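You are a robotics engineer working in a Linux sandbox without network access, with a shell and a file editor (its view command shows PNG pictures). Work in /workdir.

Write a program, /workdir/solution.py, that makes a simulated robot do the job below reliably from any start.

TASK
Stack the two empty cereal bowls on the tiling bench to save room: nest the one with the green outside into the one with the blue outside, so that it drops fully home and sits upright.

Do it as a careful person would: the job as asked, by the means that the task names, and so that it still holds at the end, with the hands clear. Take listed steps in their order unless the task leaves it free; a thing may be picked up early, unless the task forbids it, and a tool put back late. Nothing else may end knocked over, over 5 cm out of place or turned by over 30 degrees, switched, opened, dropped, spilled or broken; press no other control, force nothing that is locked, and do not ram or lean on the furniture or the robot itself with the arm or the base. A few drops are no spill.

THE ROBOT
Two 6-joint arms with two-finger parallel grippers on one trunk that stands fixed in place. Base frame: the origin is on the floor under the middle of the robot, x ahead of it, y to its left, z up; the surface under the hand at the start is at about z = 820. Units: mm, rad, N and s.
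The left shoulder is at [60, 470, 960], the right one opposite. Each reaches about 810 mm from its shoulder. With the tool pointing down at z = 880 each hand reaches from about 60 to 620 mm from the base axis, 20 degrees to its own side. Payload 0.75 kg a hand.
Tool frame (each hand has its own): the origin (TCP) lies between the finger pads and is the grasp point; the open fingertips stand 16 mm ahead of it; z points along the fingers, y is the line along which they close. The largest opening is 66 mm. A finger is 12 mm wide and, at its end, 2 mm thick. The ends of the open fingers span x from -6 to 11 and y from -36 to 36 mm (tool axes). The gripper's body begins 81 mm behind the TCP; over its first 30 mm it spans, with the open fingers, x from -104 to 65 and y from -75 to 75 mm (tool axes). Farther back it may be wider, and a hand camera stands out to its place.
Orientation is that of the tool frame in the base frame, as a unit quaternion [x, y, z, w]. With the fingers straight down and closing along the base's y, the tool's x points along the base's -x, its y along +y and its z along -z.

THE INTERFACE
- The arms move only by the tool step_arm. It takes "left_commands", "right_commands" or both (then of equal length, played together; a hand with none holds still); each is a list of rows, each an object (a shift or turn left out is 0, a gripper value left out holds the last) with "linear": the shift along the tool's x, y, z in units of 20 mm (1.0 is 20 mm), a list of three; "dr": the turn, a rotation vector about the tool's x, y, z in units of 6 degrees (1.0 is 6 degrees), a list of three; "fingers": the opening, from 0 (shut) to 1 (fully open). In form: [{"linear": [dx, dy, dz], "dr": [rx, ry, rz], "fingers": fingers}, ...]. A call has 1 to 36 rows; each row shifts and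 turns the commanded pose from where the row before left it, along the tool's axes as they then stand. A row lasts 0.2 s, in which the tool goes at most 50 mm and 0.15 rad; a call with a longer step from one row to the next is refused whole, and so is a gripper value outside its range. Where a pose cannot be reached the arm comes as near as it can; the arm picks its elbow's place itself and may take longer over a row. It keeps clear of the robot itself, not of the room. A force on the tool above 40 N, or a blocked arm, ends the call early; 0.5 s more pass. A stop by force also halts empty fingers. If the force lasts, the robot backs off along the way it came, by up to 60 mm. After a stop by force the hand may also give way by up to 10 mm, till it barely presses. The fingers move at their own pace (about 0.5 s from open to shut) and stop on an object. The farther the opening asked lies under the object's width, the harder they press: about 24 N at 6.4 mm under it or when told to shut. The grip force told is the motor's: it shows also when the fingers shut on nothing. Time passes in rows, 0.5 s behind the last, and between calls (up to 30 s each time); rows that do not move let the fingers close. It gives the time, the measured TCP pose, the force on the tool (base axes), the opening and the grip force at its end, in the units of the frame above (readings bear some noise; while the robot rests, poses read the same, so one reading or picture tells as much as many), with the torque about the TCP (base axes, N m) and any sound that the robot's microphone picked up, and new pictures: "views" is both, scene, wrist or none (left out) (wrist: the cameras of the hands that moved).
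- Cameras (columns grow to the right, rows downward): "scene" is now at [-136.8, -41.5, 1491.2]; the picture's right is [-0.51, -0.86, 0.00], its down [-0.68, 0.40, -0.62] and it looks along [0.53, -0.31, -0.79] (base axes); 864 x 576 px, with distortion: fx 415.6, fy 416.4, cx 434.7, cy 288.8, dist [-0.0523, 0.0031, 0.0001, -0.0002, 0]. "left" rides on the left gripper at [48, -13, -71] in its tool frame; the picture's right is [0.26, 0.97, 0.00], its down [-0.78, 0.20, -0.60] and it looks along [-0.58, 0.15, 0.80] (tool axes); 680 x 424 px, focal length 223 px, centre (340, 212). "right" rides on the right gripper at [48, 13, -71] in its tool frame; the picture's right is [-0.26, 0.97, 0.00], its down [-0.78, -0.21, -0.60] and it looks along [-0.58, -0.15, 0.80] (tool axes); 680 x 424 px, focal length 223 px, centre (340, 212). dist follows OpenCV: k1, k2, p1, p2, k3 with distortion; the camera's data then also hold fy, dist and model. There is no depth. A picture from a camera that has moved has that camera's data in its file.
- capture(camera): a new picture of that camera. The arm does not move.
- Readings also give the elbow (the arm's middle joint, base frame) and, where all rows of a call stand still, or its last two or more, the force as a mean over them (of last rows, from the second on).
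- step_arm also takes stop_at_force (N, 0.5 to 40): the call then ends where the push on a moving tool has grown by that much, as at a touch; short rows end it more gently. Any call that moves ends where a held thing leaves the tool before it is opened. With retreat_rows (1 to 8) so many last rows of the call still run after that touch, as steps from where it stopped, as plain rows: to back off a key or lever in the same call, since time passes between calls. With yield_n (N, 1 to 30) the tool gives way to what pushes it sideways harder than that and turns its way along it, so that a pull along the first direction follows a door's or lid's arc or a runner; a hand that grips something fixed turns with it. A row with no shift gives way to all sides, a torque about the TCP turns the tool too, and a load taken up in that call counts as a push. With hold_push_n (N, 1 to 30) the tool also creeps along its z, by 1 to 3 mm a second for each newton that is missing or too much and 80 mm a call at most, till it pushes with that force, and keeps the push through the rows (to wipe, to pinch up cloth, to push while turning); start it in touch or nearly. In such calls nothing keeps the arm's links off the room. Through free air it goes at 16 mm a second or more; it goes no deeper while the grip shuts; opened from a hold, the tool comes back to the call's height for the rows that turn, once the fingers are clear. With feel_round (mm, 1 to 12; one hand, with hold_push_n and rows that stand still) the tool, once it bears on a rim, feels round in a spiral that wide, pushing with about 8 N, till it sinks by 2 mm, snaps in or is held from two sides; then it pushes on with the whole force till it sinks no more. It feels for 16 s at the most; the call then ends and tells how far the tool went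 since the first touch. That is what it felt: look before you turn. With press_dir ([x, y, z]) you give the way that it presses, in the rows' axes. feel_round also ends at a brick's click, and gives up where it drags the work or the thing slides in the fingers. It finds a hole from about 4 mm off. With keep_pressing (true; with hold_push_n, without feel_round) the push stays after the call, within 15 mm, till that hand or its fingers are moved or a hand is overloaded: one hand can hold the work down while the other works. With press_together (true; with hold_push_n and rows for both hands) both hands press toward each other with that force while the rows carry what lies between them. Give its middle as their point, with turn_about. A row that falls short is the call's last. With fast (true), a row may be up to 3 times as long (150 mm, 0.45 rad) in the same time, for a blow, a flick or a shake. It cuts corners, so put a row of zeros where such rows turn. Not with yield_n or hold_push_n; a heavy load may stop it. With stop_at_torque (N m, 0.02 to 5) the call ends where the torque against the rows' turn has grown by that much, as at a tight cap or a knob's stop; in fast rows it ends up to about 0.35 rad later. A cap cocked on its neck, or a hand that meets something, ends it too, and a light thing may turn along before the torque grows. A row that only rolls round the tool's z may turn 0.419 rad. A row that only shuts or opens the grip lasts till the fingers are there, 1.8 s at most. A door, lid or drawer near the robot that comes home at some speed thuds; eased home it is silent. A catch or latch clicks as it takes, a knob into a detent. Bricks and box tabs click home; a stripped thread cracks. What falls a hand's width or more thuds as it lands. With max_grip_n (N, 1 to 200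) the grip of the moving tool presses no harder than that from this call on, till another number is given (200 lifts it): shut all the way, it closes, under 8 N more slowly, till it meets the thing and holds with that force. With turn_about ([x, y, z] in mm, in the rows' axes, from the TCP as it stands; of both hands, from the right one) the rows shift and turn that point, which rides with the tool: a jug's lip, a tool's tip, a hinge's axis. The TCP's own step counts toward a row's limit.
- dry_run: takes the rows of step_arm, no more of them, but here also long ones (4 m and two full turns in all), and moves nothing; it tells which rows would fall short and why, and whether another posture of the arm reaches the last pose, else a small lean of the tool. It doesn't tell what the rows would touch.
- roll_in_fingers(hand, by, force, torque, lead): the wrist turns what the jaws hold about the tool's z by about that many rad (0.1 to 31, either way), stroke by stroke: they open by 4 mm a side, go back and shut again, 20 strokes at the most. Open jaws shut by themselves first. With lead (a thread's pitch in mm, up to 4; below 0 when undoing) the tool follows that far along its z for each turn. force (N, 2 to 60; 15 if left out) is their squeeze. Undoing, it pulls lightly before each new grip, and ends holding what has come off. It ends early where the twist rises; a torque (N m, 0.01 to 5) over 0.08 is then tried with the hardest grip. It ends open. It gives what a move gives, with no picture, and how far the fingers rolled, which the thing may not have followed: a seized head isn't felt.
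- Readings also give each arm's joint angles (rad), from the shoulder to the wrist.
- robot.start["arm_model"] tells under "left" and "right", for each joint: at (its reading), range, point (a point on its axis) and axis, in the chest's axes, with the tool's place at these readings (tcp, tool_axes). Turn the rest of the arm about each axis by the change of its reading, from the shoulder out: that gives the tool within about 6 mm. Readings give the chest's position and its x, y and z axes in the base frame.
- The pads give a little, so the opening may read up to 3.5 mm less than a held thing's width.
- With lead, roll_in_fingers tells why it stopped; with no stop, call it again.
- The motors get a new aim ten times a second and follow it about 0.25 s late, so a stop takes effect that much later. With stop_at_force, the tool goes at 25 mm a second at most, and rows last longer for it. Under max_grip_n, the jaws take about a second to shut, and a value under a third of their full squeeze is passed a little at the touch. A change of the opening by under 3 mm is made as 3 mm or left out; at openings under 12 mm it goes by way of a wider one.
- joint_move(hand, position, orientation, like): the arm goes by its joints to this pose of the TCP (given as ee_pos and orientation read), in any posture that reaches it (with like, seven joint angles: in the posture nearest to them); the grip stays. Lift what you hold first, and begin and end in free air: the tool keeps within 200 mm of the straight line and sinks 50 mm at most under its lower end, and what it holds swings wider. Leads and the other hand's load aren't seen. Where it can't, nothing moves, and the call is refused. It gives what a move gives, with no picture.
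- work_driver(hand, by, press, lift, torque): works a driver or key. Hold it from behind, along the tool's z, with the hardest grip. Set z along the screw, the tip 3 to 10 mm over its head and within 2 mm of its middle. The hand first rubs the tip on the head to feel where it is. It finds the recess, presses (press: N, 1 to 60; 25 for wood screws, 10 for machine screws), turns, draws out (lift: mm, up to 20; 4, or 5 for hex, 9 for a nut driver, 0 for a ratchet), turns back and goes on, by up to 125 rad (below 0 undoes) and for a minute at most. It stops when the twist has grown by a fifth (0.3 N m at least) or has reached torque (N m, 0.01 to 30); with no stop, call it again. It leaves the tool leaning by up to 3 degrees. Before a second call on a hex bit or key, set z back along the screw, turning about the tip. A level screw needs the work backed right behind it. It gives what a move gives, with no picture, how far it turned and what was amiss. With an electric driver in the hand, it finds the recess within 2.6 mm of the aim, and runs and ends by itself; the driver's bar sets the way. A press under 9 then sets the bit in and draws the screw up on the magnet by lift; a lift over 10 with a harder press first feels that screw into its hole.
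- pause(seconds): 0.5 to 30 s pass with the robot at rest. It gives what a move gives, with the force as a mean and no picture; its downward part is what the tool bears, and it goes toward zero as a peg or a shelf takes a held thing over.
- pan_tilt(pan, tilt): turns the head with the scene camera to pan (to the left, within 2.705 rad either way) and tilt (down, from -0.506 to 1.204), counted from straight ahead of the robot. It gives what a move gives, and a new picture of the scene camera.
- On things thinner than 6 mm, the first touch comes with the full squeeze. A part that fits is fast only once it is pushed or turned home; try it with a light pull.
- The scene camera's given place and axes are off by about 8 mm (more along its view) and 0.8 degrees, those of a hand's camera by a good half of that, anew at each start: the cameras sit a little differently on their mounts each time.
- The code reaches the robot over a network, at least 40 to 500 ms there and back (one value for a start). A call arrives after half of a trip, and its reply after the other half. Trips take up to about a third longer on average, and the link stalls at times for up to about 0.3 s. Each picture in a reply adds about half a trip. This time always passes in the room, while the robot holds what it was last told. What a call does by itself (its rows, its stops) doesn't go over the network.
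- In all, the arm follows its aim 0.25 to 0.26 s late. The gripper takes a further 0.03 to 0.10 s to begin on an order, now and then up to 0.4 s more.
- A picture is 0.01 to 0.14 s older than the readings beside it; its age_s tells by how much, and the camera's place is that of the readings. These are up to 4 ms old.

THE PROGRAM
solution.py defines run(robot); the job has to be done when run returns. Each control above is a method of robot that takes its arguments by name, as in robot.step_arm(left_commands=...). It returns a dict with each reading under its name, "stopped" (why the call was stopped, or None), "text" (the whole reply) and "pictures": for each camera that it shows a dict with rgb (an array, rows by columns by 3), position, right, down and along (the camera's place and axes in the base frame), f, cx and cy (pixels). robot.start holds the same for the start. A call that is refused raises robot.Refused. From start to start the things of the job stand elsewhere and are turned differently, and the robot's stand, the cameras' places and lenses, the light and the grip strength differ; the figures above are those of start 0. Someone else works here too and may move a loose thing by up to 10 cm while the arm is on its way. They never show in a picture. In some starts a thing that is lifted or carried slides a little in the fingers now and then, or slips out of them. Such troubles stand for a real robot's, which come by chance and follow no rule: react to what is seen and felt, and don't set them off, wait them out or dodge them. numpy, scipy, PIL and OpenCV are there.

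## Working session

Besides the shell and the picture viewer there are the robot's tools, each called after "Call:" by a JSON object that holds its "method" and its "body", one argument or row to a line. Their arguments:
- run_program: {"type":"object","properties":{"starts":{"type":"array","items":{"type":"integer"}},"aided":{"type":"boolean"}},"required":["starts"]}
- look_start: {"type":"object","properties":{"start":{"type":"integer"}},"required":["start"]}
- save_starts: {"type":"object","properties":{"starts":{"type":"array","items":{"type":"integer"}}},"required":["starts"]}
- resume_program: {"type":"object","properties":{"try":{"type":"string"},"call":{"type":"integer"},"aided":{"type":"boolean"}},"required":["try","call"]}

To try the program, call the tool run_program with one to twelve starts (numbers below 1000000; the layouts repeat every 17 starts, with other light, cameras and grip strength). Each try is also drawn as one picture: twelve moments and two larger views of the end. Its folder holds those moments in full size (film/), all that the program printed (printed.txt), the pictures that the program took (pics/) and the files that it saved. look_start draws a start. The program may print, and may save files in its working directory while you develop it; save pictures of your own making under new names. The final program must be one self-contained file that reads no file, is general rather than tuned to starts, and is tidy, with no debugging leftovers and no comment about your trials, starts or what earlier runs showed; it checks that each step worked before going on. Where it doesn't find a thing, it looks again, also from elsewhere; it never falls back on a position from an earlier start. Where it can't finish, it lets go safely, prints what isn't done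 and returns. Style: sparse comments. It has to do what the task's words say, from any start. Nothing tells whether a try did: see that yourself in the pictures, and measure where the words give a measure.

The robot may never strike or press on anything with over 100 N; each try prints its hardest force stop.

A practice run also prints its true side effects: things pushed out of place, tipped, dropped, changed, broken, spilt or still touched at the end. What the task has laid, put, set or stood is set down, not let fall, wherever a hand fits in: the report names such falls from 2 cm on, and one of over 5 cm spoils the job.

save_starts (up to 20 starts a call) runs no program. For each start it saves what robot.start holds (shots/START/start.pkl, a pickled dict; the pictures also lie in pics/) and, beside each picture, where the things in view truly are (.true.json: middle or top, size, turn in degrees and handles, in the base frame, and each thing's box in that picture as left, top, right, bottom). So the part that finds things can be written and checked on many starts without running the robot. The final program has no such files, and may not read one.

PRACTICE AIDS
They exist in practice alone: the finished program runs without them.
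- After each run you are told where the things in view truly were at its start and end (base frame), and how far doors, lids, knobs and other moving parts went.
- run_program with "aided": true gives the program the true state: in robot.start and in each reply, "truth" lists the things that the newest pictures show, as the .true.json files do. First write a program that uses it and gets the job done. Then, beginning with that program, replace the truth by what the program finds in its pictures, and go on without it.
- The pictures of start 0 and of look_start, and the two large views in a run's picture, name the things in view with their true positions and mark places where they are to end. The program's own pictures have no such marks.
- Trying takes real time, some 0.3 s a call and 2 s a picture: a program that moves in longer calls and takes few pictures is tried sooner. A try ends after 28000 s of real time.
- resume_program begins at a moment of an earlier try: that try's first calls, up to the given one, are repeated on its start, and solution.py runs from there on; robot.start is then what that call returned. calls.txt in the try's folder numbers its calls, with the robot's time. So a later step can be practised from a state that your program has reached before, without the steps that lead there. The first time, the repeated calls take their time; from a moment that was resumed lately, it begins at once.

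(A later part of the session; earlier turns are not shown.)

View /workdir/viz/z.png

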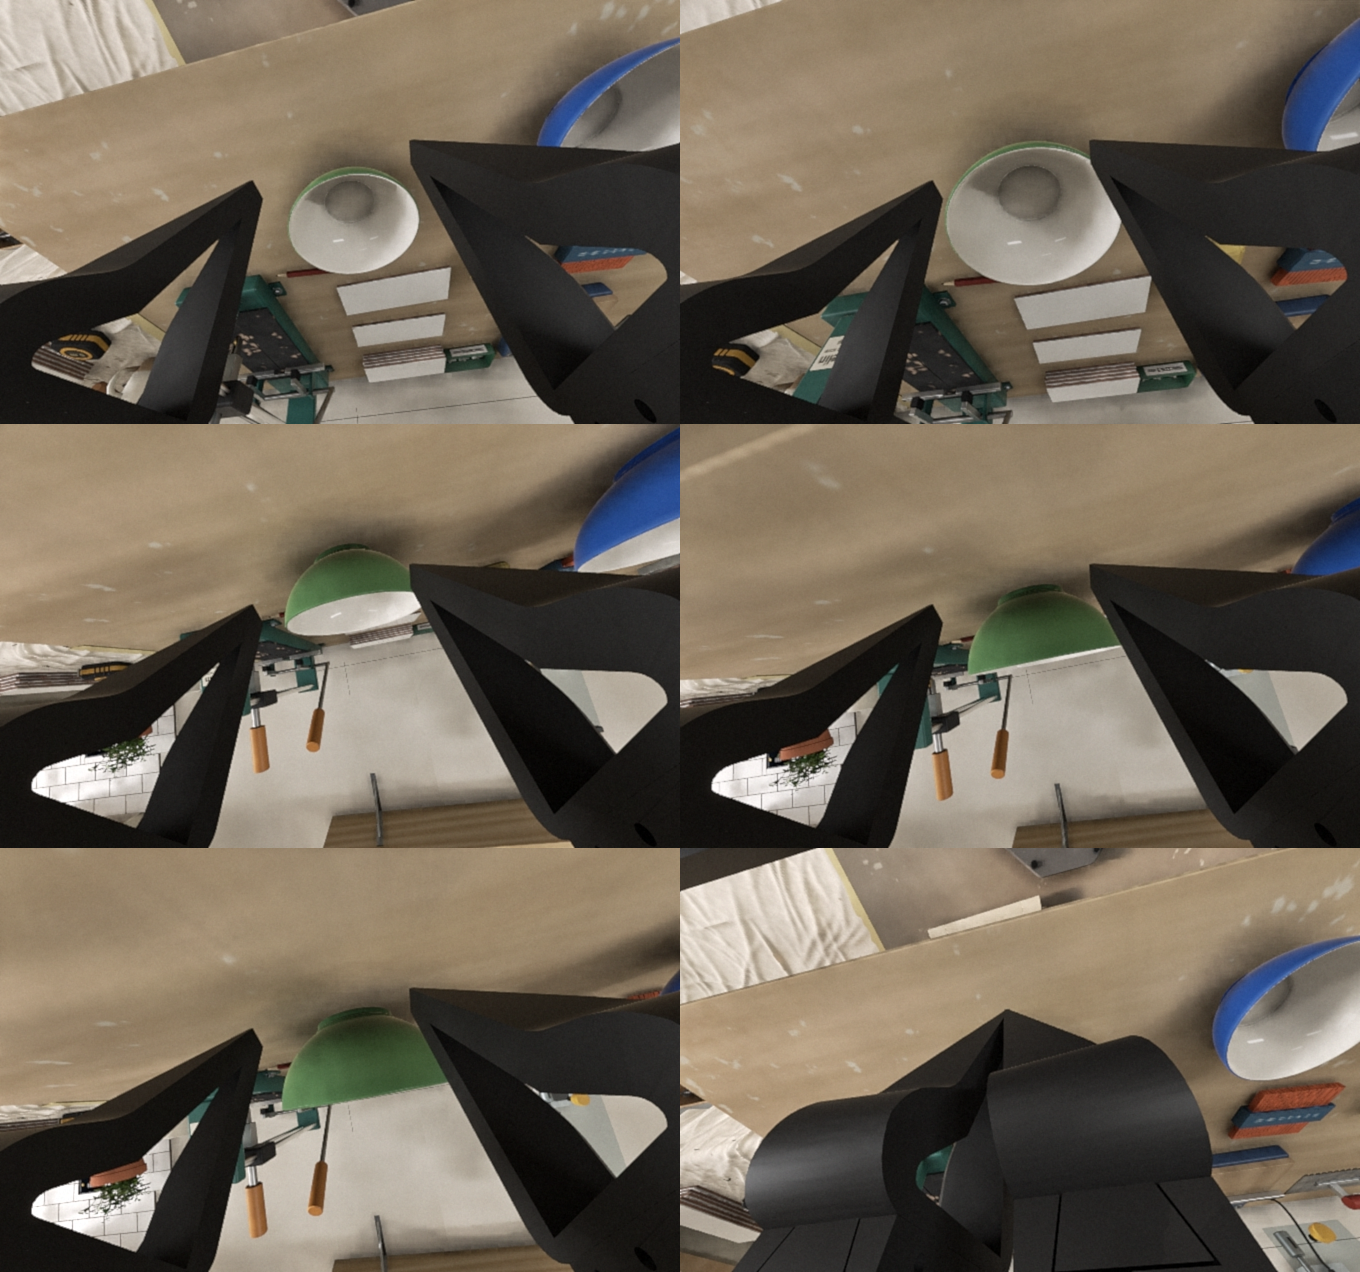

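```bash
cd /workdir; cat > dev/vision.py <<'EOF'
import cv2
import numpy as np
from scipy.ndimage import map_coordinates, maximum_filter
from scipy.optimize import least_squares
from scipy.spatial.transform import Rotation as Rot

UP = np.array([0.0, 0.0, 1.0])
BENCH_Z = 820.0
BOWL_HEIGHT = 68.0
RIM_Z = BENCH_Z + BOWL_HEIGHT
WHITE_RADIUS = 72.5


def unit(v):
    return v / np.linalg.norm(v, axis=-1, keepdims=True)


def ring(normal, count):
    a = unit(np.cross([0.0, 1.0, 0.0], normal))
    t = np.linspace(0, 2 * np.pi, count, endpoint=False)[:, None]
    return np.cos(t) * a + np.sin(t) * np.cross(normal, a)


class Rim:
    def __init__(self, centre, normal=UP, support=0.0, seen=0.0):
        self.centre, self.normal = np.array(centre, float), np.array(normal, float)
        self.support, self.seen = support, seen


class View:
    def __init__(self, picture):
        self.position = np.array(picture["position"], float)
        axes = np.array([picture["right"], picture["down"], picture["along"]], float)
        self.axes = Rot.from_matrix(axes).as_matrix()
        self.focal = np.array([picture["f"], picture.get("fy", picture["f"])])
        self.middle = np.array([picture["cx"], picture["cy"]])
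        self.dist = picture.get("dist", np.zeros(5))
        self.rgb = cv2.GaussianBlur(picture["rgb"].astype(np.float32), (0, 0), 0.7)
        self.size = np.array(self.rgb.shape[1::-1])
        r, g, b = np.moveaxis(np.log(self.rgb + 8), 2, 0)
        bright = self.rgb.max(axis=2)
        self.white = self.rgb.min(axis=2)
        self.pale = ((np.abs(g - r) < 0.2) & (np.abs(b - g) < 0.22) & (self.white > 60)).astype(np.float32)
        self.colours = {"green": ((g - r > 0.12) & (g - b > 0.25) & (g - r < 0.9)).astype(np.float32),
                        "blue": ((b - g > 0.25) & (b - r > 0.45)).astype(np.float32)}
        self.dark = ((bright < 62) & (bright - self.white < 16)).astype(np.float32)

    def project(self, points):
        q = (points - self.position) @ self.axes.T
        xy = q[..., :2] / np.maximum(q[..., 2:], 1.0)
        r2 = np.minimum((xy ** 2).sum(-1, keepdims=True), 4.0)
        return xy * (1 + self.dist[0] * r2 + self.dist[1] * r2 ** 2) * self.focal + self.middle

    def sample(self, image, pixels, outside=0.0):
        return map_coordinates(image, [pixels[..., 1], pixels[..., 0]], order=1, cval=outside)

    def rim_score(self, centres, normal, band=6.0):
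        spokes = ring(normal, 40)
        inner = self.project(centres[..., None, :] + (WHITE_RADIUS - band) * spokes)
        outer = self.project(centres[..., None, :] + (WHITE_RADIUS + band) * spokes)
        a, b = self.sample(self.white, inner), self.sample(self.white, outer)
        step = np.clip((a - b) / (a + b + 1) / 0.15, 0, 1)
        return (step * self.sample(self.pale, inner) * (1 - self.sample(self.dark, outer, 1.0))).mean(-1)

    def edges(self, rim, reach):
        spokes = ring(rim.normal, 120)
        points = rim.centre + WHITE_RADIUS * spokes
        pixels = self.project(points)
        along = unit(self.project(points + np.cross(rim.normal, spokes)) - pixels)
        out = np.stack([along[:, 1], -along[:, 0]], 1)
        out *= np.sign((out * (self.project(points + spokes) - pixels)).sum(1))[:, None]
        t = np.arange(-reach - 0.5, reach + 0.51, 0.25)
        lines = pixels[:, None] + t[:, None] * out[:, None]
        white = self.sample(self.white, lines)
        fall = white[:, :-4] - white[:, 4:]
        t, lines = t[2:-2], lines[:, 2:-2]
        before = self.sample(self.pale, lines - 2.5 * out[:, None])
        hidden = self.sample(self.dark, lines + 3.0 * out[:, None], 1.0)
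        peak = (fall >= maximum_filter(fall, (1, 5))) & (fall > 6) & (before > 0.5) & (hidden < 0.5)
        peak[:, [0, -1]] = False
        merit = np.where(peak, np.minimum(fall, 30) * np.exp(-0.5 * (t / reach) ** 2), 0)
        best = merit.argmax(1)
        k = np.arange(len(best))
        found = merit[k, best] > 0
        best = np.clip(best, 1, len(t) - 2)
        lo, mid, hi = fall[k, best - 1], fall[k, best], fall[k, best + 1]
        offset = t[best] + 0.125 * np.clip((hi - lo) / np.maximum(2 * mid - lo - hi, 1e-3), -1, 1)
        visible = self.sample(self.dark, pixels + 3.0 * out, 1.0) + self.sample(self.dark, pixels - 3.0 * out, 1.0) < 0.5
        return found, pixels + offset[:, None] * out, out, offset, visible

    def refine(self, guess, height_sd, tilt_sd):
        rim = Rim(guess.centre, guess.normal)
        scale = self.focal[0] / np.linalg.norm(guess.centre - self.position)
        for reach in (9 * scale, 6 * scale, 4 * scale, 2.5 * scale, 0, 0):
            reach = max(np.round(reach), 2.0)
            found, targets, out, _, _ = self.edges(rim, reach)
            if found.sum() < 15:
                return Rim(guess.centre, guess.normal)

            def misfit(x):
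                normal = unit(np.array([x[3], x[4], 1.0]))
                pixels = self.project(x[:3] + WHITE_RADIUS * ring(normal, 120)[found])
                gaps = ((pixels - targets[found]) * out[found]).sum(1)
                soft = 0.25 * reach
                gaps = np.sign(gaps) * soft * np.sqrt(np.log1p((gaps / soft) ** 2))
                return np.r_[gaps, (x[2] - guess.centre[2]) / height_sd, (normal - guess.normal)[:2] / tilt_sd]

            x = least_squares(misfit, np.r_[rim.centre, rim.normal[:2] / rim.normal[2]],
                              x_scale=[1, 1, 1, 0.015, 0.015], max_nfev=15).x
            rim = Rim(x[:3], unit(np.array([x[3], x[4], 1.0])))
        found, _, _, offset, visible = self.edges(rim, 2.0)
        good = found & (np.abs(offset) < max(0.7, 0.6 * scale))
        rim.support, rim.seen = good.mean(), (visible | good).mean()
        return rim

    def outside_colour(self, rim):
        spokes = ring(rim.normal, 60)
        facing = spokes[spokes @ unit(self.position - rim.centre) > 0.3]
        wall = rim.centre + 73.0 * facing - 8.0 * rim.normal
        pixels = self.project(wall)
        return {name: self.sample(mask, pixels).mean() if len(facing) else 0.0 for name, mask in self.colours.items()}

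    def rims_near(self, centre, normal, span, heights, height_sd, tilt_sd, count):
        steps = [np.arange(-s, s + 1, 6.0) for s in span]
        grid = centre + np.stack(np.meshgrid(*steps, heights, indexing="ij"), -1)
        score = self.rim_score(grid, normal)
        peaks = np.argwhere((score >= maximum_filter(score, (7, 7, 3))) & (score > 0.12))
        peaks = sorted(map(tuple, peaks), key=lambda k: -score[k])[:count]
        rims = [self.refine(Rim(grid[k], normal), height_sd, tilt_sd) for k in peaks]
        return sorted(rims, key=lambda rim: -rim.support)
EOF
cat > dev/t1.py <<'EOF'
import sys, pickle, json, time
sys.path.insert(0,'dev')
from vision import *
np.set_printoptions(precision=1, suppress=True, linewidth=200)
for i in range(17):
    s=pickle.load(open(f'shots/{i}/start.pkl','rb'))
    t=[o['centre'] for o in json.load(open(f'shots/{i}/pics/000_scene.true.json'))['things'] if o['name']=='cereal bowl' and 'centre' in o]
    t0=time.time()
    v=View(s['pictures']['scene'])
    rims=v.rims_near(np.array([470.,0,RIM_Z]),UP,(270,520),[0.],30,0.2,4)
    print(i, round(time.time()-t0,2))
    for r in rims:
        e=min((r.centre-np.array([c[0],c[1],888]) for c in t), key=np.linalg.norm)
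        if r.support>0.2: print('   ',r.centre,e,np.degrees(r.normal[:2]),round(r.support,2),round(r.seen,2),{k:round(float(x),2) for k,x in v.outside_colour(r).items()})
EOF
python3 dev/t1.py
```

```text
0 0.48
    [ 455.8 -230.1  895.8] [-1.2  4.9  7.8] [-1.9  0.4] 0.94 1.0 {'green': 0.74, 'blue': 0.0}
    [408.1  43.7 898.1] [-0.9  3.7 10.1] [-1.5 -0.2] 0.72 0.78 {'green': 0.0, 'blue': 0.58}
    [ 640.1 -198.3  895.1] [183.1  36.7   7.1] [ 0.1 -3.6] 0.26 1.0 {'green': 0.0, 'blue': 0.0}
    [ 608.3 -197.9  888.1] [151.3  37.1   0.1] [4.2 2.5] 0.24 1.0 {'green': 0.0, 'blue': 0.0}
1 0.39
    [ 348.2 -100.6  892.3] [-2.8  5.4  4.3] [-0.4 -0.3] 0.96 1.0 {'green': 0.47, 'blue': 0.0}
    [460.1 114.7 882.5] [ 8.1  3.7 -5.5] [-2.  -0.9] 0.63 0.63 {'green': 0.0, 'blue': 0.72}
    [ 720.8 -107.2  909.1] [ 268.8 -218.2   21.1] [11.1  0.1] 0.28 0.93 {'green': 0.0, 'blue': 0.0}
2 0.39
    [ 357.5 -197.7  897. ] [-18.5   5.3   9. ] [-0.8 -0.7] 0.92 1.0 {'green': 0.59, 'blue': 0.0}
    [489.3 174.7 894.3] [-14.7   1.7   6.3] [-2.7  0.1] 0.61 0.62 {'green': 0.0, 'blue': 0.83}
    [ 582.  -144.5  894.4] [206.   58.5   6.4] [5.6 0.7] 0.24 0.99 {'green': 0.0, 'blue': 0.0}
3 0.42
    [ 431.4 -104.1  880.1] [-5.6 -6.1 -7.9] [-1.1 -0.3] 0.88 0.94 {'green': 0.7, 'blue': 0.0}
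    [517.7 141.4 878. ] [ -3.3  -8.6 -10. ] [-2.3  0.8] 0.42 0.45 {'green': 0.0, 'blue': 0.77}
    [ 698.9 -108.6  909. ] [261.9 -10.6  21. ] [7.2 2.6] 0.25 0.88 {'green': 0.0, 'blue': 0.0}
    [572.7 496.6 887.1] [ 51.7 346.6  -0.9] [-6.2 -0.7] 0.24 0.57 {'green': 0.0, 'blue': 0.0}
4 0.44
    [ 427.3 -206.6  901.8] [-4.7 -3.6 13.8] [-1.2 -0.3] 0.87 0.98 {'green': 0.67, 'blue': 0.0}
    [737.5 407.5 904.3] [228.5 299.5  16.3] [12.5 -5.4] 0.37 0.86 {'green': 0.0, 'blue': 0.0}
    [726.5 438.1 909.4] [217.5 330.1  21.4] [10.  -3.2] 0.27 1.0 {'green': 0.0, 'blue': 0.0}
    [723.6 498.6 899.2] [214.6 390.6  11.2] [0.5 0.5] 0.22 1.0 {'green': 0.0, 'blue': 0.0}
5 0.43
    [ 438.2 -158.7  892.2] [ 4.2 -1.7  4.2] [-0.6  0.3] 0.96 1.0 {'green': 0.79, 'blue': 0.0}
    [451.6  78.  888.2] [ 3.6 -5.   0.2] [-1.  1.] 0.82 0.83 {'green': 0.0, 'blue': 0.77}
    [565.9 442.4 904.5] [117.9 359.4  16.5] [-0.1  4.3] 0.27 0.82 {'green': 0.0, 'blue': 0.0}
6 0.47
    [ 435.4 -148.8  872.5] [ -1.6   5.2 -15.5] [-0.3  1.2] 0.83 0.84 {'green': 0.76, 'blue': 0.0}
    [433.7 172.4 866.5] [  0.7   4.4 -21.5] [-0.1 -0.3] 0.72 0.72 {'green': 0.0, 'blue': 0.73}
    [ 750.9 -143.8  889.9] [313.9  10.2   1.9] [ 5.2 -1. ] 0.23 0.65 {'green': 0.0, 'blue': 0.0}
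7 0.46
    [ 378.2 -152.3  893.1] [-5.8 -9.3  5.1] [-0.8  0.9] 0.92 0.97 {'green': 0.7, 'blue': 0.0}
    [501.7 114.7 889.4] [ -6.3 -12.3   1.4] [-1.2  1.1] 0.61 0.61 {'green': 0.0, 'blue': 0.69}
    [ 737.4 -156.1  894.5] [353.4 -13.1   6.5] [7.4 3.4] 0.27 1.0 {'green': 0.0, 'blue': 0.0}
    [558.8 438.9 904.9] [ 50.8 311.9  16.9] [1.8 4.3] 0.24 0.7 {'green': 0.0, 'blue': 0.0}
8 0.47
    [ 391.7 -188.8  888.7] [ 3.7 23.2  0.7] [-0.8  0.2] 1.0 1.0 {'green': 0.78, 'blue': 0.0}
    [507.  108.3 885.1] [ 7.  22.3 -2.9] [-1.5 -0.7] 0.74 0.76 {'green': 0.0, 'blue': 0.82}
    [621.1 434.6 893.4] [121.1 348.6   5.4] [-2.   2.6] 0.25 0.72 {'green': 0.0, 'blue': 0.0}
9 0.47
    [ 408.  -245.5  902.2] [-8.  -6.5 14.2] [-1.3  0.1] 0.98 1.0 {'green': 0.69, 'blue': 0.0}
    [427.7  78.7 898.7] [-3.3 -9.3 10.7] [-1.7  0.1] 0.84 0.85 {'green': 0.0, 'blue': 0.75}
    [724.7 461.4 895.5] [293.7 373.4   7.5] [ 8.7 -5.4] 0.27 1.0 {'green': 0.0, 'blue': 0.0}
    [ 599.9 -209.8  896.5] [183.9  29.2   8.5] [ 5.2 -4.1] 0.25 1.0 {'green': 0.0, 'blue': 0.0}
10 0.43
    [399.6  89.4 887.6] [ 6.6  0.4 -0.4] [-1.2  0.7] 1.0 1.0 {'green': 0.0, 'blue': 0.67}
    [ 463.4 -169.8  888.5] [10.4  2.2  0.5] [-1.8  1.6] 0.96 0.99 {'green': 0.82, 'blue': 0.0}
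11 0.46
    [ 343.9 -121.2  889.5] [-3.1 18.8  1.5] [-0.3 -0.2] 0.99 1.0 {'green': 0.53, 'blue': 0.0}
    [451.5 126.  888.3] [-0.5 17.   0.3] [-1.2 -0.5] 0.92 0.92 {'green': 0.0, 'blue': 0.69}
    [ 737.  -132.6  893. ] [ 285.  -241.6    5. ] [9.6 2.6] 0.27 1.0 {'green': 0.0, 'blue': 0.0}
    [586.1 480.4 898.2] [134.1 371.4  10.2] [-0.9  5.8] 0.22 0.84 {'green': 0.0, 'blue': 0.0}
12 0.45
    [415.4 141.5 899.3] [-2.6  5.5 11.3] [-1.1  0.4] 0.95 0.96 {'green': 0.0, 'blue': 0.65}
    [ 397.9 -239.1  903.4] [-3.1 10.9 15.4] [-0.5 -0.4] 0.93 1.0 {'green': 0.66, 'blue': 0.0}
    [ 645.8 -141.3  891.7] [244.8 108.7   3.7] [1.8 8.3] 0.26 1.0 {'green': 0.0, 'blue': 0.0}
    [ 603.1 -140.8  898.2] [202.1 109.2  10.2] [7.4 3.5] 0.22 1.0 {'green': 0.0, 'blue': 0.0}
13 0.46
    [ 409.7 -160.9  894.5] [-2.3  1.1  6.5] [-1.5  0.1] 0.91 1.0 {'green': 0.65, 'blue': 0.0}
    [537.8 121.6 890.2] [-2.2 -0.4  2.2] [-2.9  0.6] 0.67 0.68 {'green': 0.0, 'blue': 0.71}
    [ 667.  -145.5  892.5] [255.   16.5   4.5] [8.9 4.3] 0.22 0.94 {'green': 0.0, 'blue': 0.0}
    [ 658.7 -146.6  880.9] [246.7  15.4  -7.1] [ 5.2 -1.9] 0.21 1.0 {'green': 0.0, 'blue': 0.0}
14 0.46
    [345.8  26.9 890. ] [ 2.8 -8.1  2. ] [-1.7  1.1] 0.95 0.95 {'green': 0.0, 'blue': 0.54}
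    [ 391.9 -198.1  895.5] [-3.1 -6.1  7.5] [-1.3  0.4] 0.94 1.0 {'green': 0.74, 'blue': 0.0}
    [ 615.3 -264.1  874.1] [220.3 -72.1 -13.9] [ 0.7 -2.4] 0.36 1.0 {'green': 0.0, 'blue': 0.0}
15 0.44
    [403.3 -12.4 894.3] [ 2.3 -0.4  6.3] [-2.1  0.4] 0.98 1.0 {'green': 0.68, 'blue': 0.0}
    [490.7 223.  896.6] [-0.3 -3.   8.6] [-1.   0.4] 0.94 0.94 {'green': 0.0, 'blue': 0.79}
    [227.9 -48.4 855.2] [-173.1  -36.4  -32.8] [-7.6  3.9] 0.23 0.74 {'green': 0.0, 'blue': 0.0}
16 0.45
    [ 418.  -177.9  899.9] [-8.  -4.9 11.9] [-1.5  1.1] 0.97 1.0 {'green': 0.74, 'blue': 0.0}
    [399.   35.9 897. ] [-7.  -7.1  9. ] [-1.7 -0.1] 0.91 0.91 {'green': 0.0, 'blue': 0.82}
```

```bash
cd /workdir; sed -i 's/WHITE_RADIUS = 72.5/WHITE_RADIUS = 73.0/' dev/vision.py; cat > dev/t2.py <<'EOF'
import sys, pickle, json, time
sys.path.insert(0,'dev')
from vision import *
np.set_printoptions(precision=1, suppress=True, linewidth=200)
log=pickle.load(open('runs/002_start0/log.pkl','rb'))
for tag,r in log:
    for cam,p in r['pictures'].items():
        if cam!='right': continue
        v=View(p)
        for c in ([457,-235,888.],[409,40,888.]):
            rims=v.rims_near(np.array(c),UP,(60,60),[-12,0,12.],30,0.2,3)
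            for q in rims[:1]:
                print(tag,cam,q.centre-c,np.degrees(q.normal[:2]),round(q.support,2),round(q.seen,2),{k:round(float(x),2) for k,x in v.outside_colour(q).items()})
# profile from side view
r=dict(log)['c']; v=View(r['pictures']['right'])
q=v.rims_near(np.array([457,-235,888.]),UP,(60,60),[-12,0,12.],30,0.2,3)[0]
for tag in 'cde':
    v=View(dict(log)[tag]['pictures']['right'])
    m=v.colours['green']
    a=unit(np.cross(q.normal,q.centre-v.position))
    res=[]
    for h in (2,5,10,15,20,25,30,35,40,45,50,55,60,63,66):
        sp=ring(q.normal,360)
        left=sp[(sp@a)<-0.3]
        rr=np.arange(20,85,0.25)
        fr=[v.sample(m,v.project(q.centre-h*q.normal+x*left)).min() for x in rr]
        ok=[x for x,f in zip(rr,fr) if f>0.3]
        res.append((h,max(ok) if ok else None))
    print(tag,res)
im=dict(log)['e']['pictures']['right']['rgb']
M=cv2.getRotationMatrix2D((365,212),170,5); M[:,2]+=np.array([500-365,280-212])
cv2.imwrite('viz/z.png',cv2.warpAffine(im[...,::-1],M,(1000,560),flags=cv2.INTER_CUBIC))
EOF
python3 dev/t2.py
```

```text
a right [ -3.2 -15.6   0.6] [-0.5  3. ] 0.99 1.0 {'green': 0.37, 'blue': 0.0}
a right [  9.6 -11.6 -12.1] [-0.7  0.7] 0.19 0.2 {'green': 0.0, 'blue': 0.56}
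b right [ -2.6 -11.3   1.6] [-0.   2.8] 0.84 0.84 {'green': 0.21, 'blue': 0.0}
c right [-0.2 -5.5  5.4] [-1.3 -0.4] 0.68 0.77 {'green': 0.8, 'blue': 0.0}
c right [14.2 -0.2  6.1] [-1.5 -0.9] 0.31 0.32 {'green': 0.0, 'blue': 0.42}
d right [-23.9   1.7   2.4] [-0.9 -0.4] 0.6 0.78 {'green': 0.65, 'blue': 0.0}
e right [54.6  5.3  8.5] [-1.6  0.9] 0.45 0.92 {'green': 0.89, 'blue': 0.0}
f right [ -5.1 -16.4   4. ] [-0.3  2.9] 0.98 1.0 {'green': 0.62, 'blue': 0.0}
f right [ 10.3  -3.3 -12.8] [-0.4 -0.9] 0.12 0.13 {'green': 0.0, 'blue': 0.37}
shut right [  7.6 -16.9  -7.2] [-0.2  2.2] 0.65 0.65 {'green': 0.0, 'blue': 0.76}
c [(2, None), (5, None), (10, None), (15, None), (20, None), (25, None), (30, None), (35, np.float64(27.5)), (40, np.float64(43.5)), (45, np.float64(51.0)), (50, np.float64(42.25)), (55, np.float64(33.25)), (60, np.float64(24.0)), (63, None), (66, None)]
d [(2, None), (5, None), (10, np.float64(73.5)), (15, np.float64(72.75)), (20, np.float64(72.0)), (25, np.float64(68.75)), (30, np.float64(65.0)), (35, np.float64(62.25)), (40, np.float64(59.0)), (45, np.float64(54.5)), (50, np.float64(48.0)), (55, np.float64(39.25)), (60, np.float64(23.0)), (63, None), (66, None)]
e [(2, np.float64(61.75)), (5, np.float64(72.25)), (10, np.float64(72.25)), (15, np.float64(72.5)), (20, np.float64(71.0)), (25, np.float64(69.75)), (30, np.float64(65.0)), (35, np.float64(61.5)), (40, np.float64(57.75)), (45, np.float64(52.5)), (50, np.float64(46.25)), (55, np.float64(34.5)), (60, None), (63, None), (66, None)]
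```

View /workdir/viz/z.png

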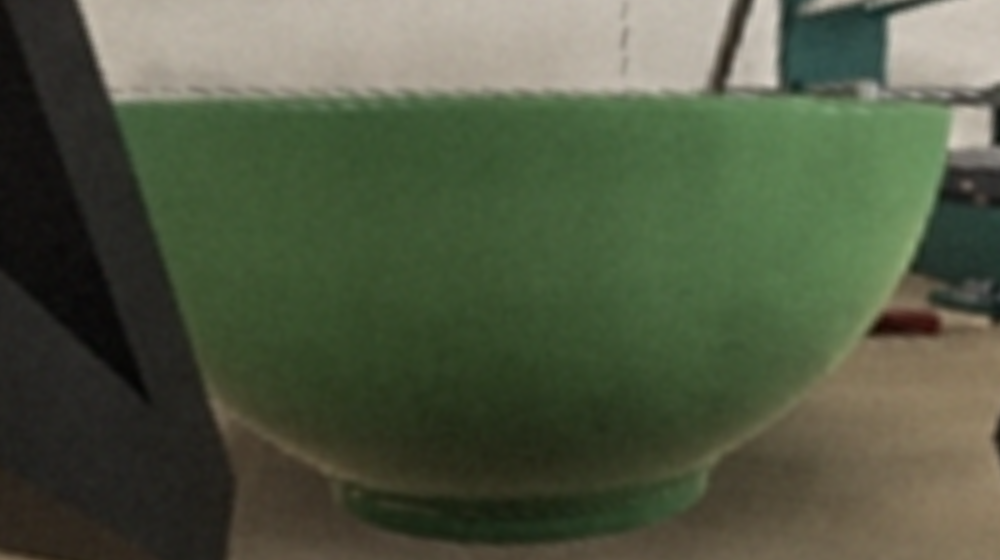

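```bash
cd /workdir; cat > dev/t3.py <<'EOF'
import sys, pickle, json, time
sys.path.insert(0,'dev')
from vision import *
np.set_printoptions(precision=2, suppress=True, linewidth=200)
rows=[]
for i in range(17):
    s=pickle.load(open(f'shots/{i}/start.pkl','rb'))
    row=[]
    for h in ('left','right'):
        p=s['pictures'][h]; v=View(p)
        R=Rot.from_quat(s[h+'_orientation']).as_matrix(); t=np.array(s[h+'_ee_pos'])
        if i<5: print(i,h,R.T@(v.position-t),(v.axes@R)[2],p['f'],p['cx'],p['cy'],p.get('dist'))
        im=p['rgb'][100:260,200:480,::-1].copy()
        im=(255*(im/255.)**0.7).astype(np.uint8)
        im=cv2.resize(im,None,fx=2.4,fy=2.4,interpolation=cv2.INTER_CUBIC)
        for y in (-33,33):
            for x in (-6,6):
                q=(v.project(t+R@np.array([x,y,16.]))-[200,100]+.5)*2.4
                cv2.circle(im,tuple(q.astype(int)),2,(0,0,255) if x<0 else (0,255,0),-1)
        row.append(im)
    rows.append(np.hstack(row))
cv2.imwrite('viz/z.png',np.vstack([rows[k] for k in (1,2,5,8)]))
EOF
python3 dev/t3.py
```

```text
0 left [ 47.8  -12.24 -70.87] [-0.58  0.15  0.8 ] 223.4 340.0 212.0 None
0 right [ 48.03  12.93 -70.92] [-0.58 -0.15  0.8 ] 223.4 340.0 212.0 None
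1 left [ 48.1  -12.94 -71.17] [-0.58  0.15  0.8 ] 223.4 340.0 212.0 None
1 right [ 48.54  13.13 -71.02] [-0.58 -0.15  0.8 ] 223.4 340.0 212.0 None
2 left [ 48.04 -12.64 -71.17] [-0.58  0.15  0.8 ] 223.4 340.0 212.0 None
2 right [ 47.8   12.43 -71.02] [-0.58 -0.15  0.8 ] 223.4 340.0 212.0 None
3 left [ 48.46 -13.13 -71.41] [-0.58  0.15  0.8 ] 223.4 340.0 212.0 None
3 right [ 48.17  12.69 -71.25] [-0.58 -0.15  0.8 ] 223.4 340.0 212.0 None
4 left [ 47.87 -13.04 -71.07] [-0.58  0.15  0.8 ] 223.4 340.0 212.0 None
4 right [ 48.33  12.67 -70.89] [-0.58 -0.15  0.8 ] 223.4 340.0 212.0 None
```

View /workdir/viz/z.png

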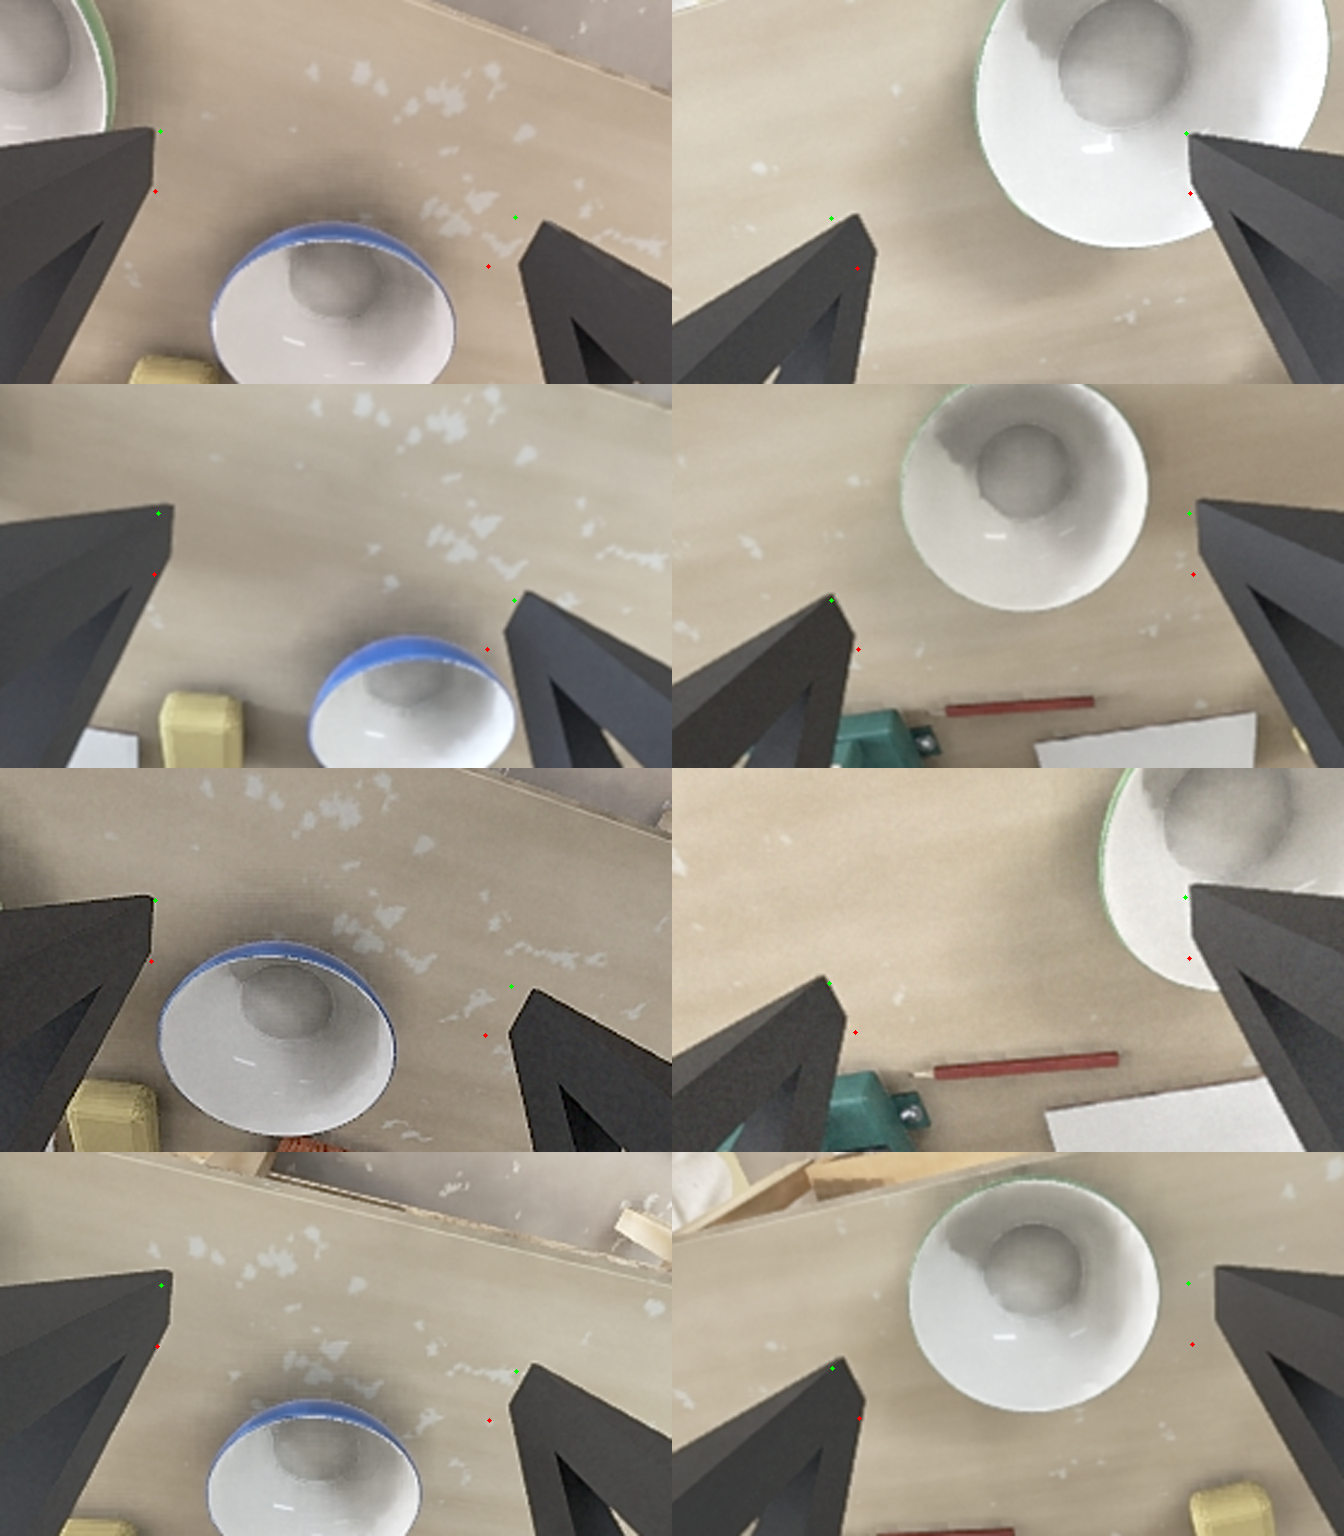

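```bash
cd /workdir; cat > dev/t4.py <<'EOF'
import sys, pickle, json, time
sys.path.insert(0,'dev')
from vision import *
np.set_printoptions(precision=1, suppress=True, linewidth=200)
def tips(v, t, R):
    out=[]
    bright=v.rgb.max(2)
    for y in (-33,33):
        c=v.project(t+R@np.array([3,y,16.]))
        x0,y0=(c-30).astype(int)
        win=cv2.resize(bright[y0:y0+60,x0:x0+60],None,fx=4,fy=4,interpolation=cv2.INTER_LINEAR)
        lo,hi=np.percentile(win,[8,65])
        m=(win<0.6*lo+0.4*hi).astype(np.uint8)
        n,lab,st,_=cv2.connectedComponentsWithStats(m)
        k=1+st[1:,4].argmax()
        ys,xs=np.nonzero(lab==k)
        xs=(xs+.5)/4-.5+x0; ys=(ys+.5)/4-.5+y0
        out+=[xs.max() if y<0 else xs.min(), ys.min()]
    return np.array(out)
A={'left':[],'right':[]}
for i in range(17):
    s=pickle.load(open(f'shots/{i}/start.pkl','rb'))
    for h in ('left','right'):
        v=View(s['pictures'][h])
        R=Rot.from_quat(s[h+'_orientation']).as_matrix(); t=np.array(s[h+'_ee_pos'])
        A[h].append(tips(v,t,R))
    print(i,A['left'][-1],A['right'][-1])
for h in A: print(h,np.mean(A[h],0),np.std(A[h],0))
for y in (-33,33):
    for x in (-6,6): print(x,y,v.project(t+R@np.array([x,y,16.])))
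print(v.axes@R)
EOF
python3 dev/t4.py
```

```text
0 [277.9 141.9 420.6 179.4] [261.9 180.6 409.6 139.6]
1 [263.9 152.6 415.9 192.1] [284.4 189.1 414.9 155.1]
2 [271.6 149.9 409.6 186.1] [275.4 187.6 417.9 147.1]
3 [269.1 148.9 403.4 184.9] [274.1 184.1 413.6 145.4]
4 [272.1 147.9 411.9 185.1] [272.4 180.4 413.9 141.9]
5 [263.1 152.6 411.6 191.9] [271.9 186.6 415.6 147.9]
6 [278.9 148.6 406.6 183.1] [276.6 183.4 416.9 145.4]
7 [259.1 147.9 405.9 188.4] [276.9 179.4 416.4 142.4]
8 [271.1 148.9 411.9 188.1] [279.6 185.6 425.9 146.9]
9 [259.1 135.6 407.6 175.1] [270.9 175.4 416.9 135.9]
10 [259.9 143.6 403.1 181.6] [264.4 175.1 400.9 137.6]
11 [257.9 150.6 418.9 193.4] [280.9 178.4 421.9 139.1]
12 [261.1 151.6 403.1 189.6] [275.1 189.1 405.9 155.9]
13 [275.4 159.6 408.4 193.1] [251.6 189.1 393.9 148.1]
14 [265.6 140.1 412.9 192.1] [272.1 183.1 427.1 137.9]
15 [269.9 136.9 408.6 175.6] [275.6 195.6 422.1 155.9]
16 [279.1 146.9 411.1 182.9] [280.9 195.9 416.6 143.4]
left [267.9 147.3 410.1 186. ] [7.1 5.9 5.  5.7]
right [273.2 184.6 414.7 145. ] [7.7 6.  8.2 6.1]
-6 -33 [276.4 210.4]
6 -33 [265.2 189.7]
-6 33 [415.2 179.2]
6 33 [413.4 153.9]
[[-0.3  1.  -0. ]
 [-0.8 -0.2 -0.6]
 [-0.6 -0.2  0.8]]
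```

```bash
cd /workdir; cat > dev/motion.py <<'EOF'


SHOULDER = {"left": np.array([60.0, 470.0, 960.0]), "right": np.array([60.0, -470.0, 960.0])}
SIGN = {"left": 1.0, "right": -1.0}
DOWN = np.diag([-1.0, 1.0, -1.0])
FULL_GAP = 66.0


def turn_between(a, b):
    axis = np.cross(a, b)
    return Rot.from_rotvec(axis * np.arctan2(np.linalg.norm(axis), a @ b) / max(np.linalg.norm(axis), 1e-9)).as_matrix()


def rows_between(start, goal, step, turn=0.14):
    (p0, r0), (p1, r1) = start, goal
    spin = Rot.from_matrix(r0.T @ r1).as_rotvec()
    count = int(max(1, np.ceil(np.linalg.norm(p1 - p0) / step), np.ceil(np.linalg.norm(spin) / turn)))
    axes = [r0 @ Rot.from_rotvec(spin * k / count).as_matrix() for k in range(count)]
    return [{"linear": (r.T @ (p1 - p0) / count / 20).tolist(), "dr": (np.degrees(spin) / count / 6).tolist()} for r in axes]


def fingertip_shift(view, tcp, axes, side):
    bright = view.rgb.max(axis=2)
    seen, model = [], []
    for y in (-33.0, 33.0):
        near_camera = y * SIGN[side] < 0
        top, inner = np.array([9.0, y, 16.0]), np.array([9.0 if near_camera else -1.0, y, 16.0])
        x0, y0 = (view.project(tcp + axes @ np.array([5.0, y, 16.0])) - 30).astype(int)
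        window = cv2.resize(bright[y0:y0 + 60, x0:x0 + 60], None, fx=4, fy=4)
        low, high = np.percentile(window, [6, 70])
        _, labels, stats, _ = cv2.connectedComponentsWithStats((window < 0.6 * low + 0.4 * high).astype(np.uint8))
        if len(stats) < 2 or high < 2 * low:
            return None
        rows, columns = np.nonzero(labels == 1 + stats[1:, cv2.CC_STAT_AREA].argmax())
        seen += [(columns.max() if y < 0 else columns.min()) / 4 + x0, rows.min() / 4 + y0]
        model += [inner, top]

    def misfit(shift):
        pixels = view.project(tcp + (np.array(model) - shift) @ axes.T)
        return np.r_[pixels[range(4), [0, 1, 0, 1]] - seen, shift / 4]

    fit = least_squares(misfit, np.zeros(3))
    return fit.x if np.abs(fit.fun[:4]).max() < 2.5 and np.linalg.norm(fit.x) < 14 else None
EOF
cat > dev/t5.py <<'EOF'
import sys, pickle, json, time
exec(open('dev/vision.py').read()+open('dev/motion.py').read())
np.set_printoptions(precision=1, suppress=True, linewidth=200)
A={'left':[],'right':[]}
for i in range(17):
    s=pickle.load(open(f'shots/{i}/start.pkl','rb'))
    o=[]
    for h in ('left','right'):
        v=View(s['pictures'][h])
        R=Rot.from_quat(s[h+'_orientation']).as_matrix(); t=np.array(s[h+'_ee_pos'])
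        x=fingertip_shift(v,t,R,h); o.append(x)
        if x is not None: A[h].append(x)
    print(i,*o)
for h in A: print(h,np.mean(A[h],0),np.std(A[h],0))
for tag,r in pickle.load(open('runs/002_start0/log.pkl','rb')):
    if 'right' in r['pictures']:
        print(tag,fingertip_shift(View(r['pictures']['right']),np.array(r['right_ee_pos']),Rot.from_quat(r['right_orientation']).as_matrix(),'right'))
EOF
python3 dev/t5.py
cat > dev/e2.py <<'EOF'

import pickle
np.set_printoptions(precision=1, suppress=True, linewidth=200)
LOG=[]
def truth(r):
    return [(o['centre'],o.get('tilt'),o.get('foot_top_z')) for o in r.get('truth',[]) if o.get('name')=='cereal bowl' and 'centre' in o]
class X:
    def __init__(s, robot): s.robot=robot; s.r=robot.start; s.shift={}
    def pose(s,h): return np.array(s.r[h+'_ee_pos']), Rot.from_quat(s.r[h+'_orientation']).as_matrix()
    def send(s,h,rows,tag='',**k):
        while len(rows)>36:
            s.r=s.robot.step_arm(**{h+'_commands':rows[:36]}); rows=rows[36:]
        s.r=r=s.robot.step_arm(**{h+'_commands':rows},**k)
        print(f"{tag}: t={r['time']:.1f} pos={s.pose(h)[0]} F={np.array(r[h+'_force'])} T={r[h+'_ft_torque']} gap={r[h+'_finger_gap']} grip={r[h+'_finger_force']} stopped={r['stopped']}", truth(r) if k.get('views') else '')
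        if k.get('views'): LOG.append((tag,r)); pickle.dump(LOG,open('log.pkl','wb'))
        return r
    def go(s,h,p,R,step=35,tag='',**k):
        return s.send(h,rows_between(s.pose(h),(p,R),step)+[{}],tag,**k)
    def wrist(s,h):
        v=View(s.r['pictures'][h]); p,R=s.pose(h)
        if h not in s.shift:
            s.shift[h]=fingertip_shift(v,p,R,h); print('shift',s.shift[h])
        v.position=v.position+R@s.shift[h]
        return v
def grip_pose(h,centre,normal,u,lean,depth):
    T=turn_between(UP,normal)
    z=-UP*np.cos(lean)-u*np.sin(lean); y=-SIGN[h]*(u*np.cos(lean)-UP*np.sin(lean))
    R=np.stack([np.cross(y,z),y,z],1)
    p=73.2*u+(depth-16)*z
    return centre+T@p, T@R
def desc(q): return f"{q.centre} n={np.degrees(q.normal[:2])} sup={q.support:.2f} seen={q.seen:.2f}"
def pick(x,h,c,u,lean,depth):
    rim=Rim(c)
    for back in (90,30,6,0):
        p,R=grip_pose(h,rim.centre,rim.normal,u,lean,depth)
        x.go(h,p-back*R[:,2],R,tag=f'back{back}',views='wrist',step=35 if back>20 else 12)
        v=x.wrist(h)
        rim=v.rims_near(rim.centre,rim.normal,(42,42) if back==90 else (12,12),[-12,0,12.] if back==90 else [0.],30,0.2 if back==90 else 0.03,2)[0]
        p,R=grip_pose(h,rim.centre,rim.normal,u,lean,depth)
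        print('   rim',desc(rim),'to go',R.T@(p-x.pose(h)[0]))
    x.send(h,[{'fingers':0.3},{},{'fingers':0.0},{},{},{}],'shut',views='both')
    return rim
def held(x,h,rim,p0,R0):
    p,R=x.pose(h); T=R@R0.T
    g=Rim(p+T@(rim.centre-p0),T@rim.normal)
    q=x.wrist(h).rims_near(g.centre,g.normal,(12,12),[-18,-9,0,9.],30,0.3,3)[0]
    print('   held wrist',desc(q),'in tool',R.T@(q.centre-p),np.degrees(R.T@q.normal), 'expected',R.T@(g.centre-p),np.degrees(R.T@g.normal))
    if 'scene' in x.r['pictures']:
        s=View(x.r['pictures']['scene']).rims_near(q.centre,q.normal,(36,36),[-12,0,12.],30,0.3,3)[0]
        print('   held scene',desc(s))
    return q
def run(robot):
    x=X(robot); h='right'
    x.go('left',np.array([300.,400,1100]),DOWN); x.go('right',np.array([300.,-400,1100]),DOWN)
    x.r=robot.pan_tilt(pan=0.0,tilt=0.85)
    v=View(x.r['pictures']['scene'])
    rims=v.rims_near(np.array([470.,0,RIM_Z]),UP,(270,520),[0.],30,0.2,4)
    for q in rims: print(desc(q),v.outside_colour(q))
    g=max(rims,key=lambda q:q.support*v.outside_colour(q)['green'])
    c=g.centre.copy(); c[2]=RIM_Z
    u=SHOULDER[h]-c; u[2]=0; u=unit(u)
    for lean,depth in ((0.21,16),(0.21,22),(0.25,30)):
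        print('=====',lean,depth)
        rim=pick(x,h,c,u,lean,depth)
        p0,R0=x.pose(h)
        held(x,h,rim,p0,R0)
        x.go(h,p0+[0,0,80],R0,step=12,tag='lift',views='both')
        held(x,h,rim,p0,R0)
        x.send(h,[{}]*20,'wait',views='both')
        q=held(x,h,rim,p0,R0)
        p,R=x.pose(h); T=turn_between(q.normal,rim.normal)
        P=rim.centre+T@(p-q.centre)
        x.go(h,P+[0,0,20],T@R,step=12,tag='level',views='both')
        x.go(h,P,T@R,step=5,tag='down',views='both')
        x.send(h,[{'fingers':0.3},{},{'fingers':1.0},{},{}],'open',views='wrist')
        p,R=x.pose(h)
        x.go(h,p-70*R[:,2],R,tag='away',views='scene')
EOF
cat dev/vision.py dev/motion.py dev/e2.py > solution.py
```

```text
0 [-3.6 -5.2  0.4] [-4.4  2.1  3.2]
1 [-1.2 -1.2  8.2] [ 6.3 -2.1 -5.8]
2 [ 1.2 -2.3 -0.7] [ 0.8 -1.2  1.3]
3 [ 1.9 -0.2 -3.6] [ 0.1 -0.4 -0.9]
4 [-0.1 -2.4 -0. ] [-1.8 -0.4 -1.3]
5 [-0.3 -1.1  5.9] [ 0.3 -0.7  2.2]
6 [ 3.1 -3.2 -7.7] [ 0.  -1.6 -1.2]
7 [-0.8  1.8  4.1] [-0.6 -1.6 -2.7]
8 [-0.2 -1.8  1.2] [ 0.3 -4.   2.2]
9 [-4.2  2.6  1.6] [-4.2 -1.3  0.2]
10 [-0.7  2.1 -0.1] [-3.6  3.7 -4.1]
11 [-3.6 -0.1 12.6] [-1.4 -4.1 -2.3]
12 [1.5 1.  1.6] [ 5.5  2.2 -4.8]
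13 [ 5.  -4.4 -1.7] [-2.6  8.5  3.5]
14 None [-4.3 -3.3  6.6]
15 [-3.1 -1.2 -3.3] [ 2.8 -1.8  5.4]
16 [ 0.5 -4.3 -4.7] None
left [-0.3 -1.2  0.9] [2.5 2.3 4.9]
right [-0.4 -0.4  0.1] [3.1 3.1 3.5]
a [-4.3  2.5  3.3]
b [-4.4  2.5  2.9]
c None
d [-4.4  2.6  3.3]
e [-3.9  2.5  3.5]
f [-4.3  2.6  3.5]
shut None
```

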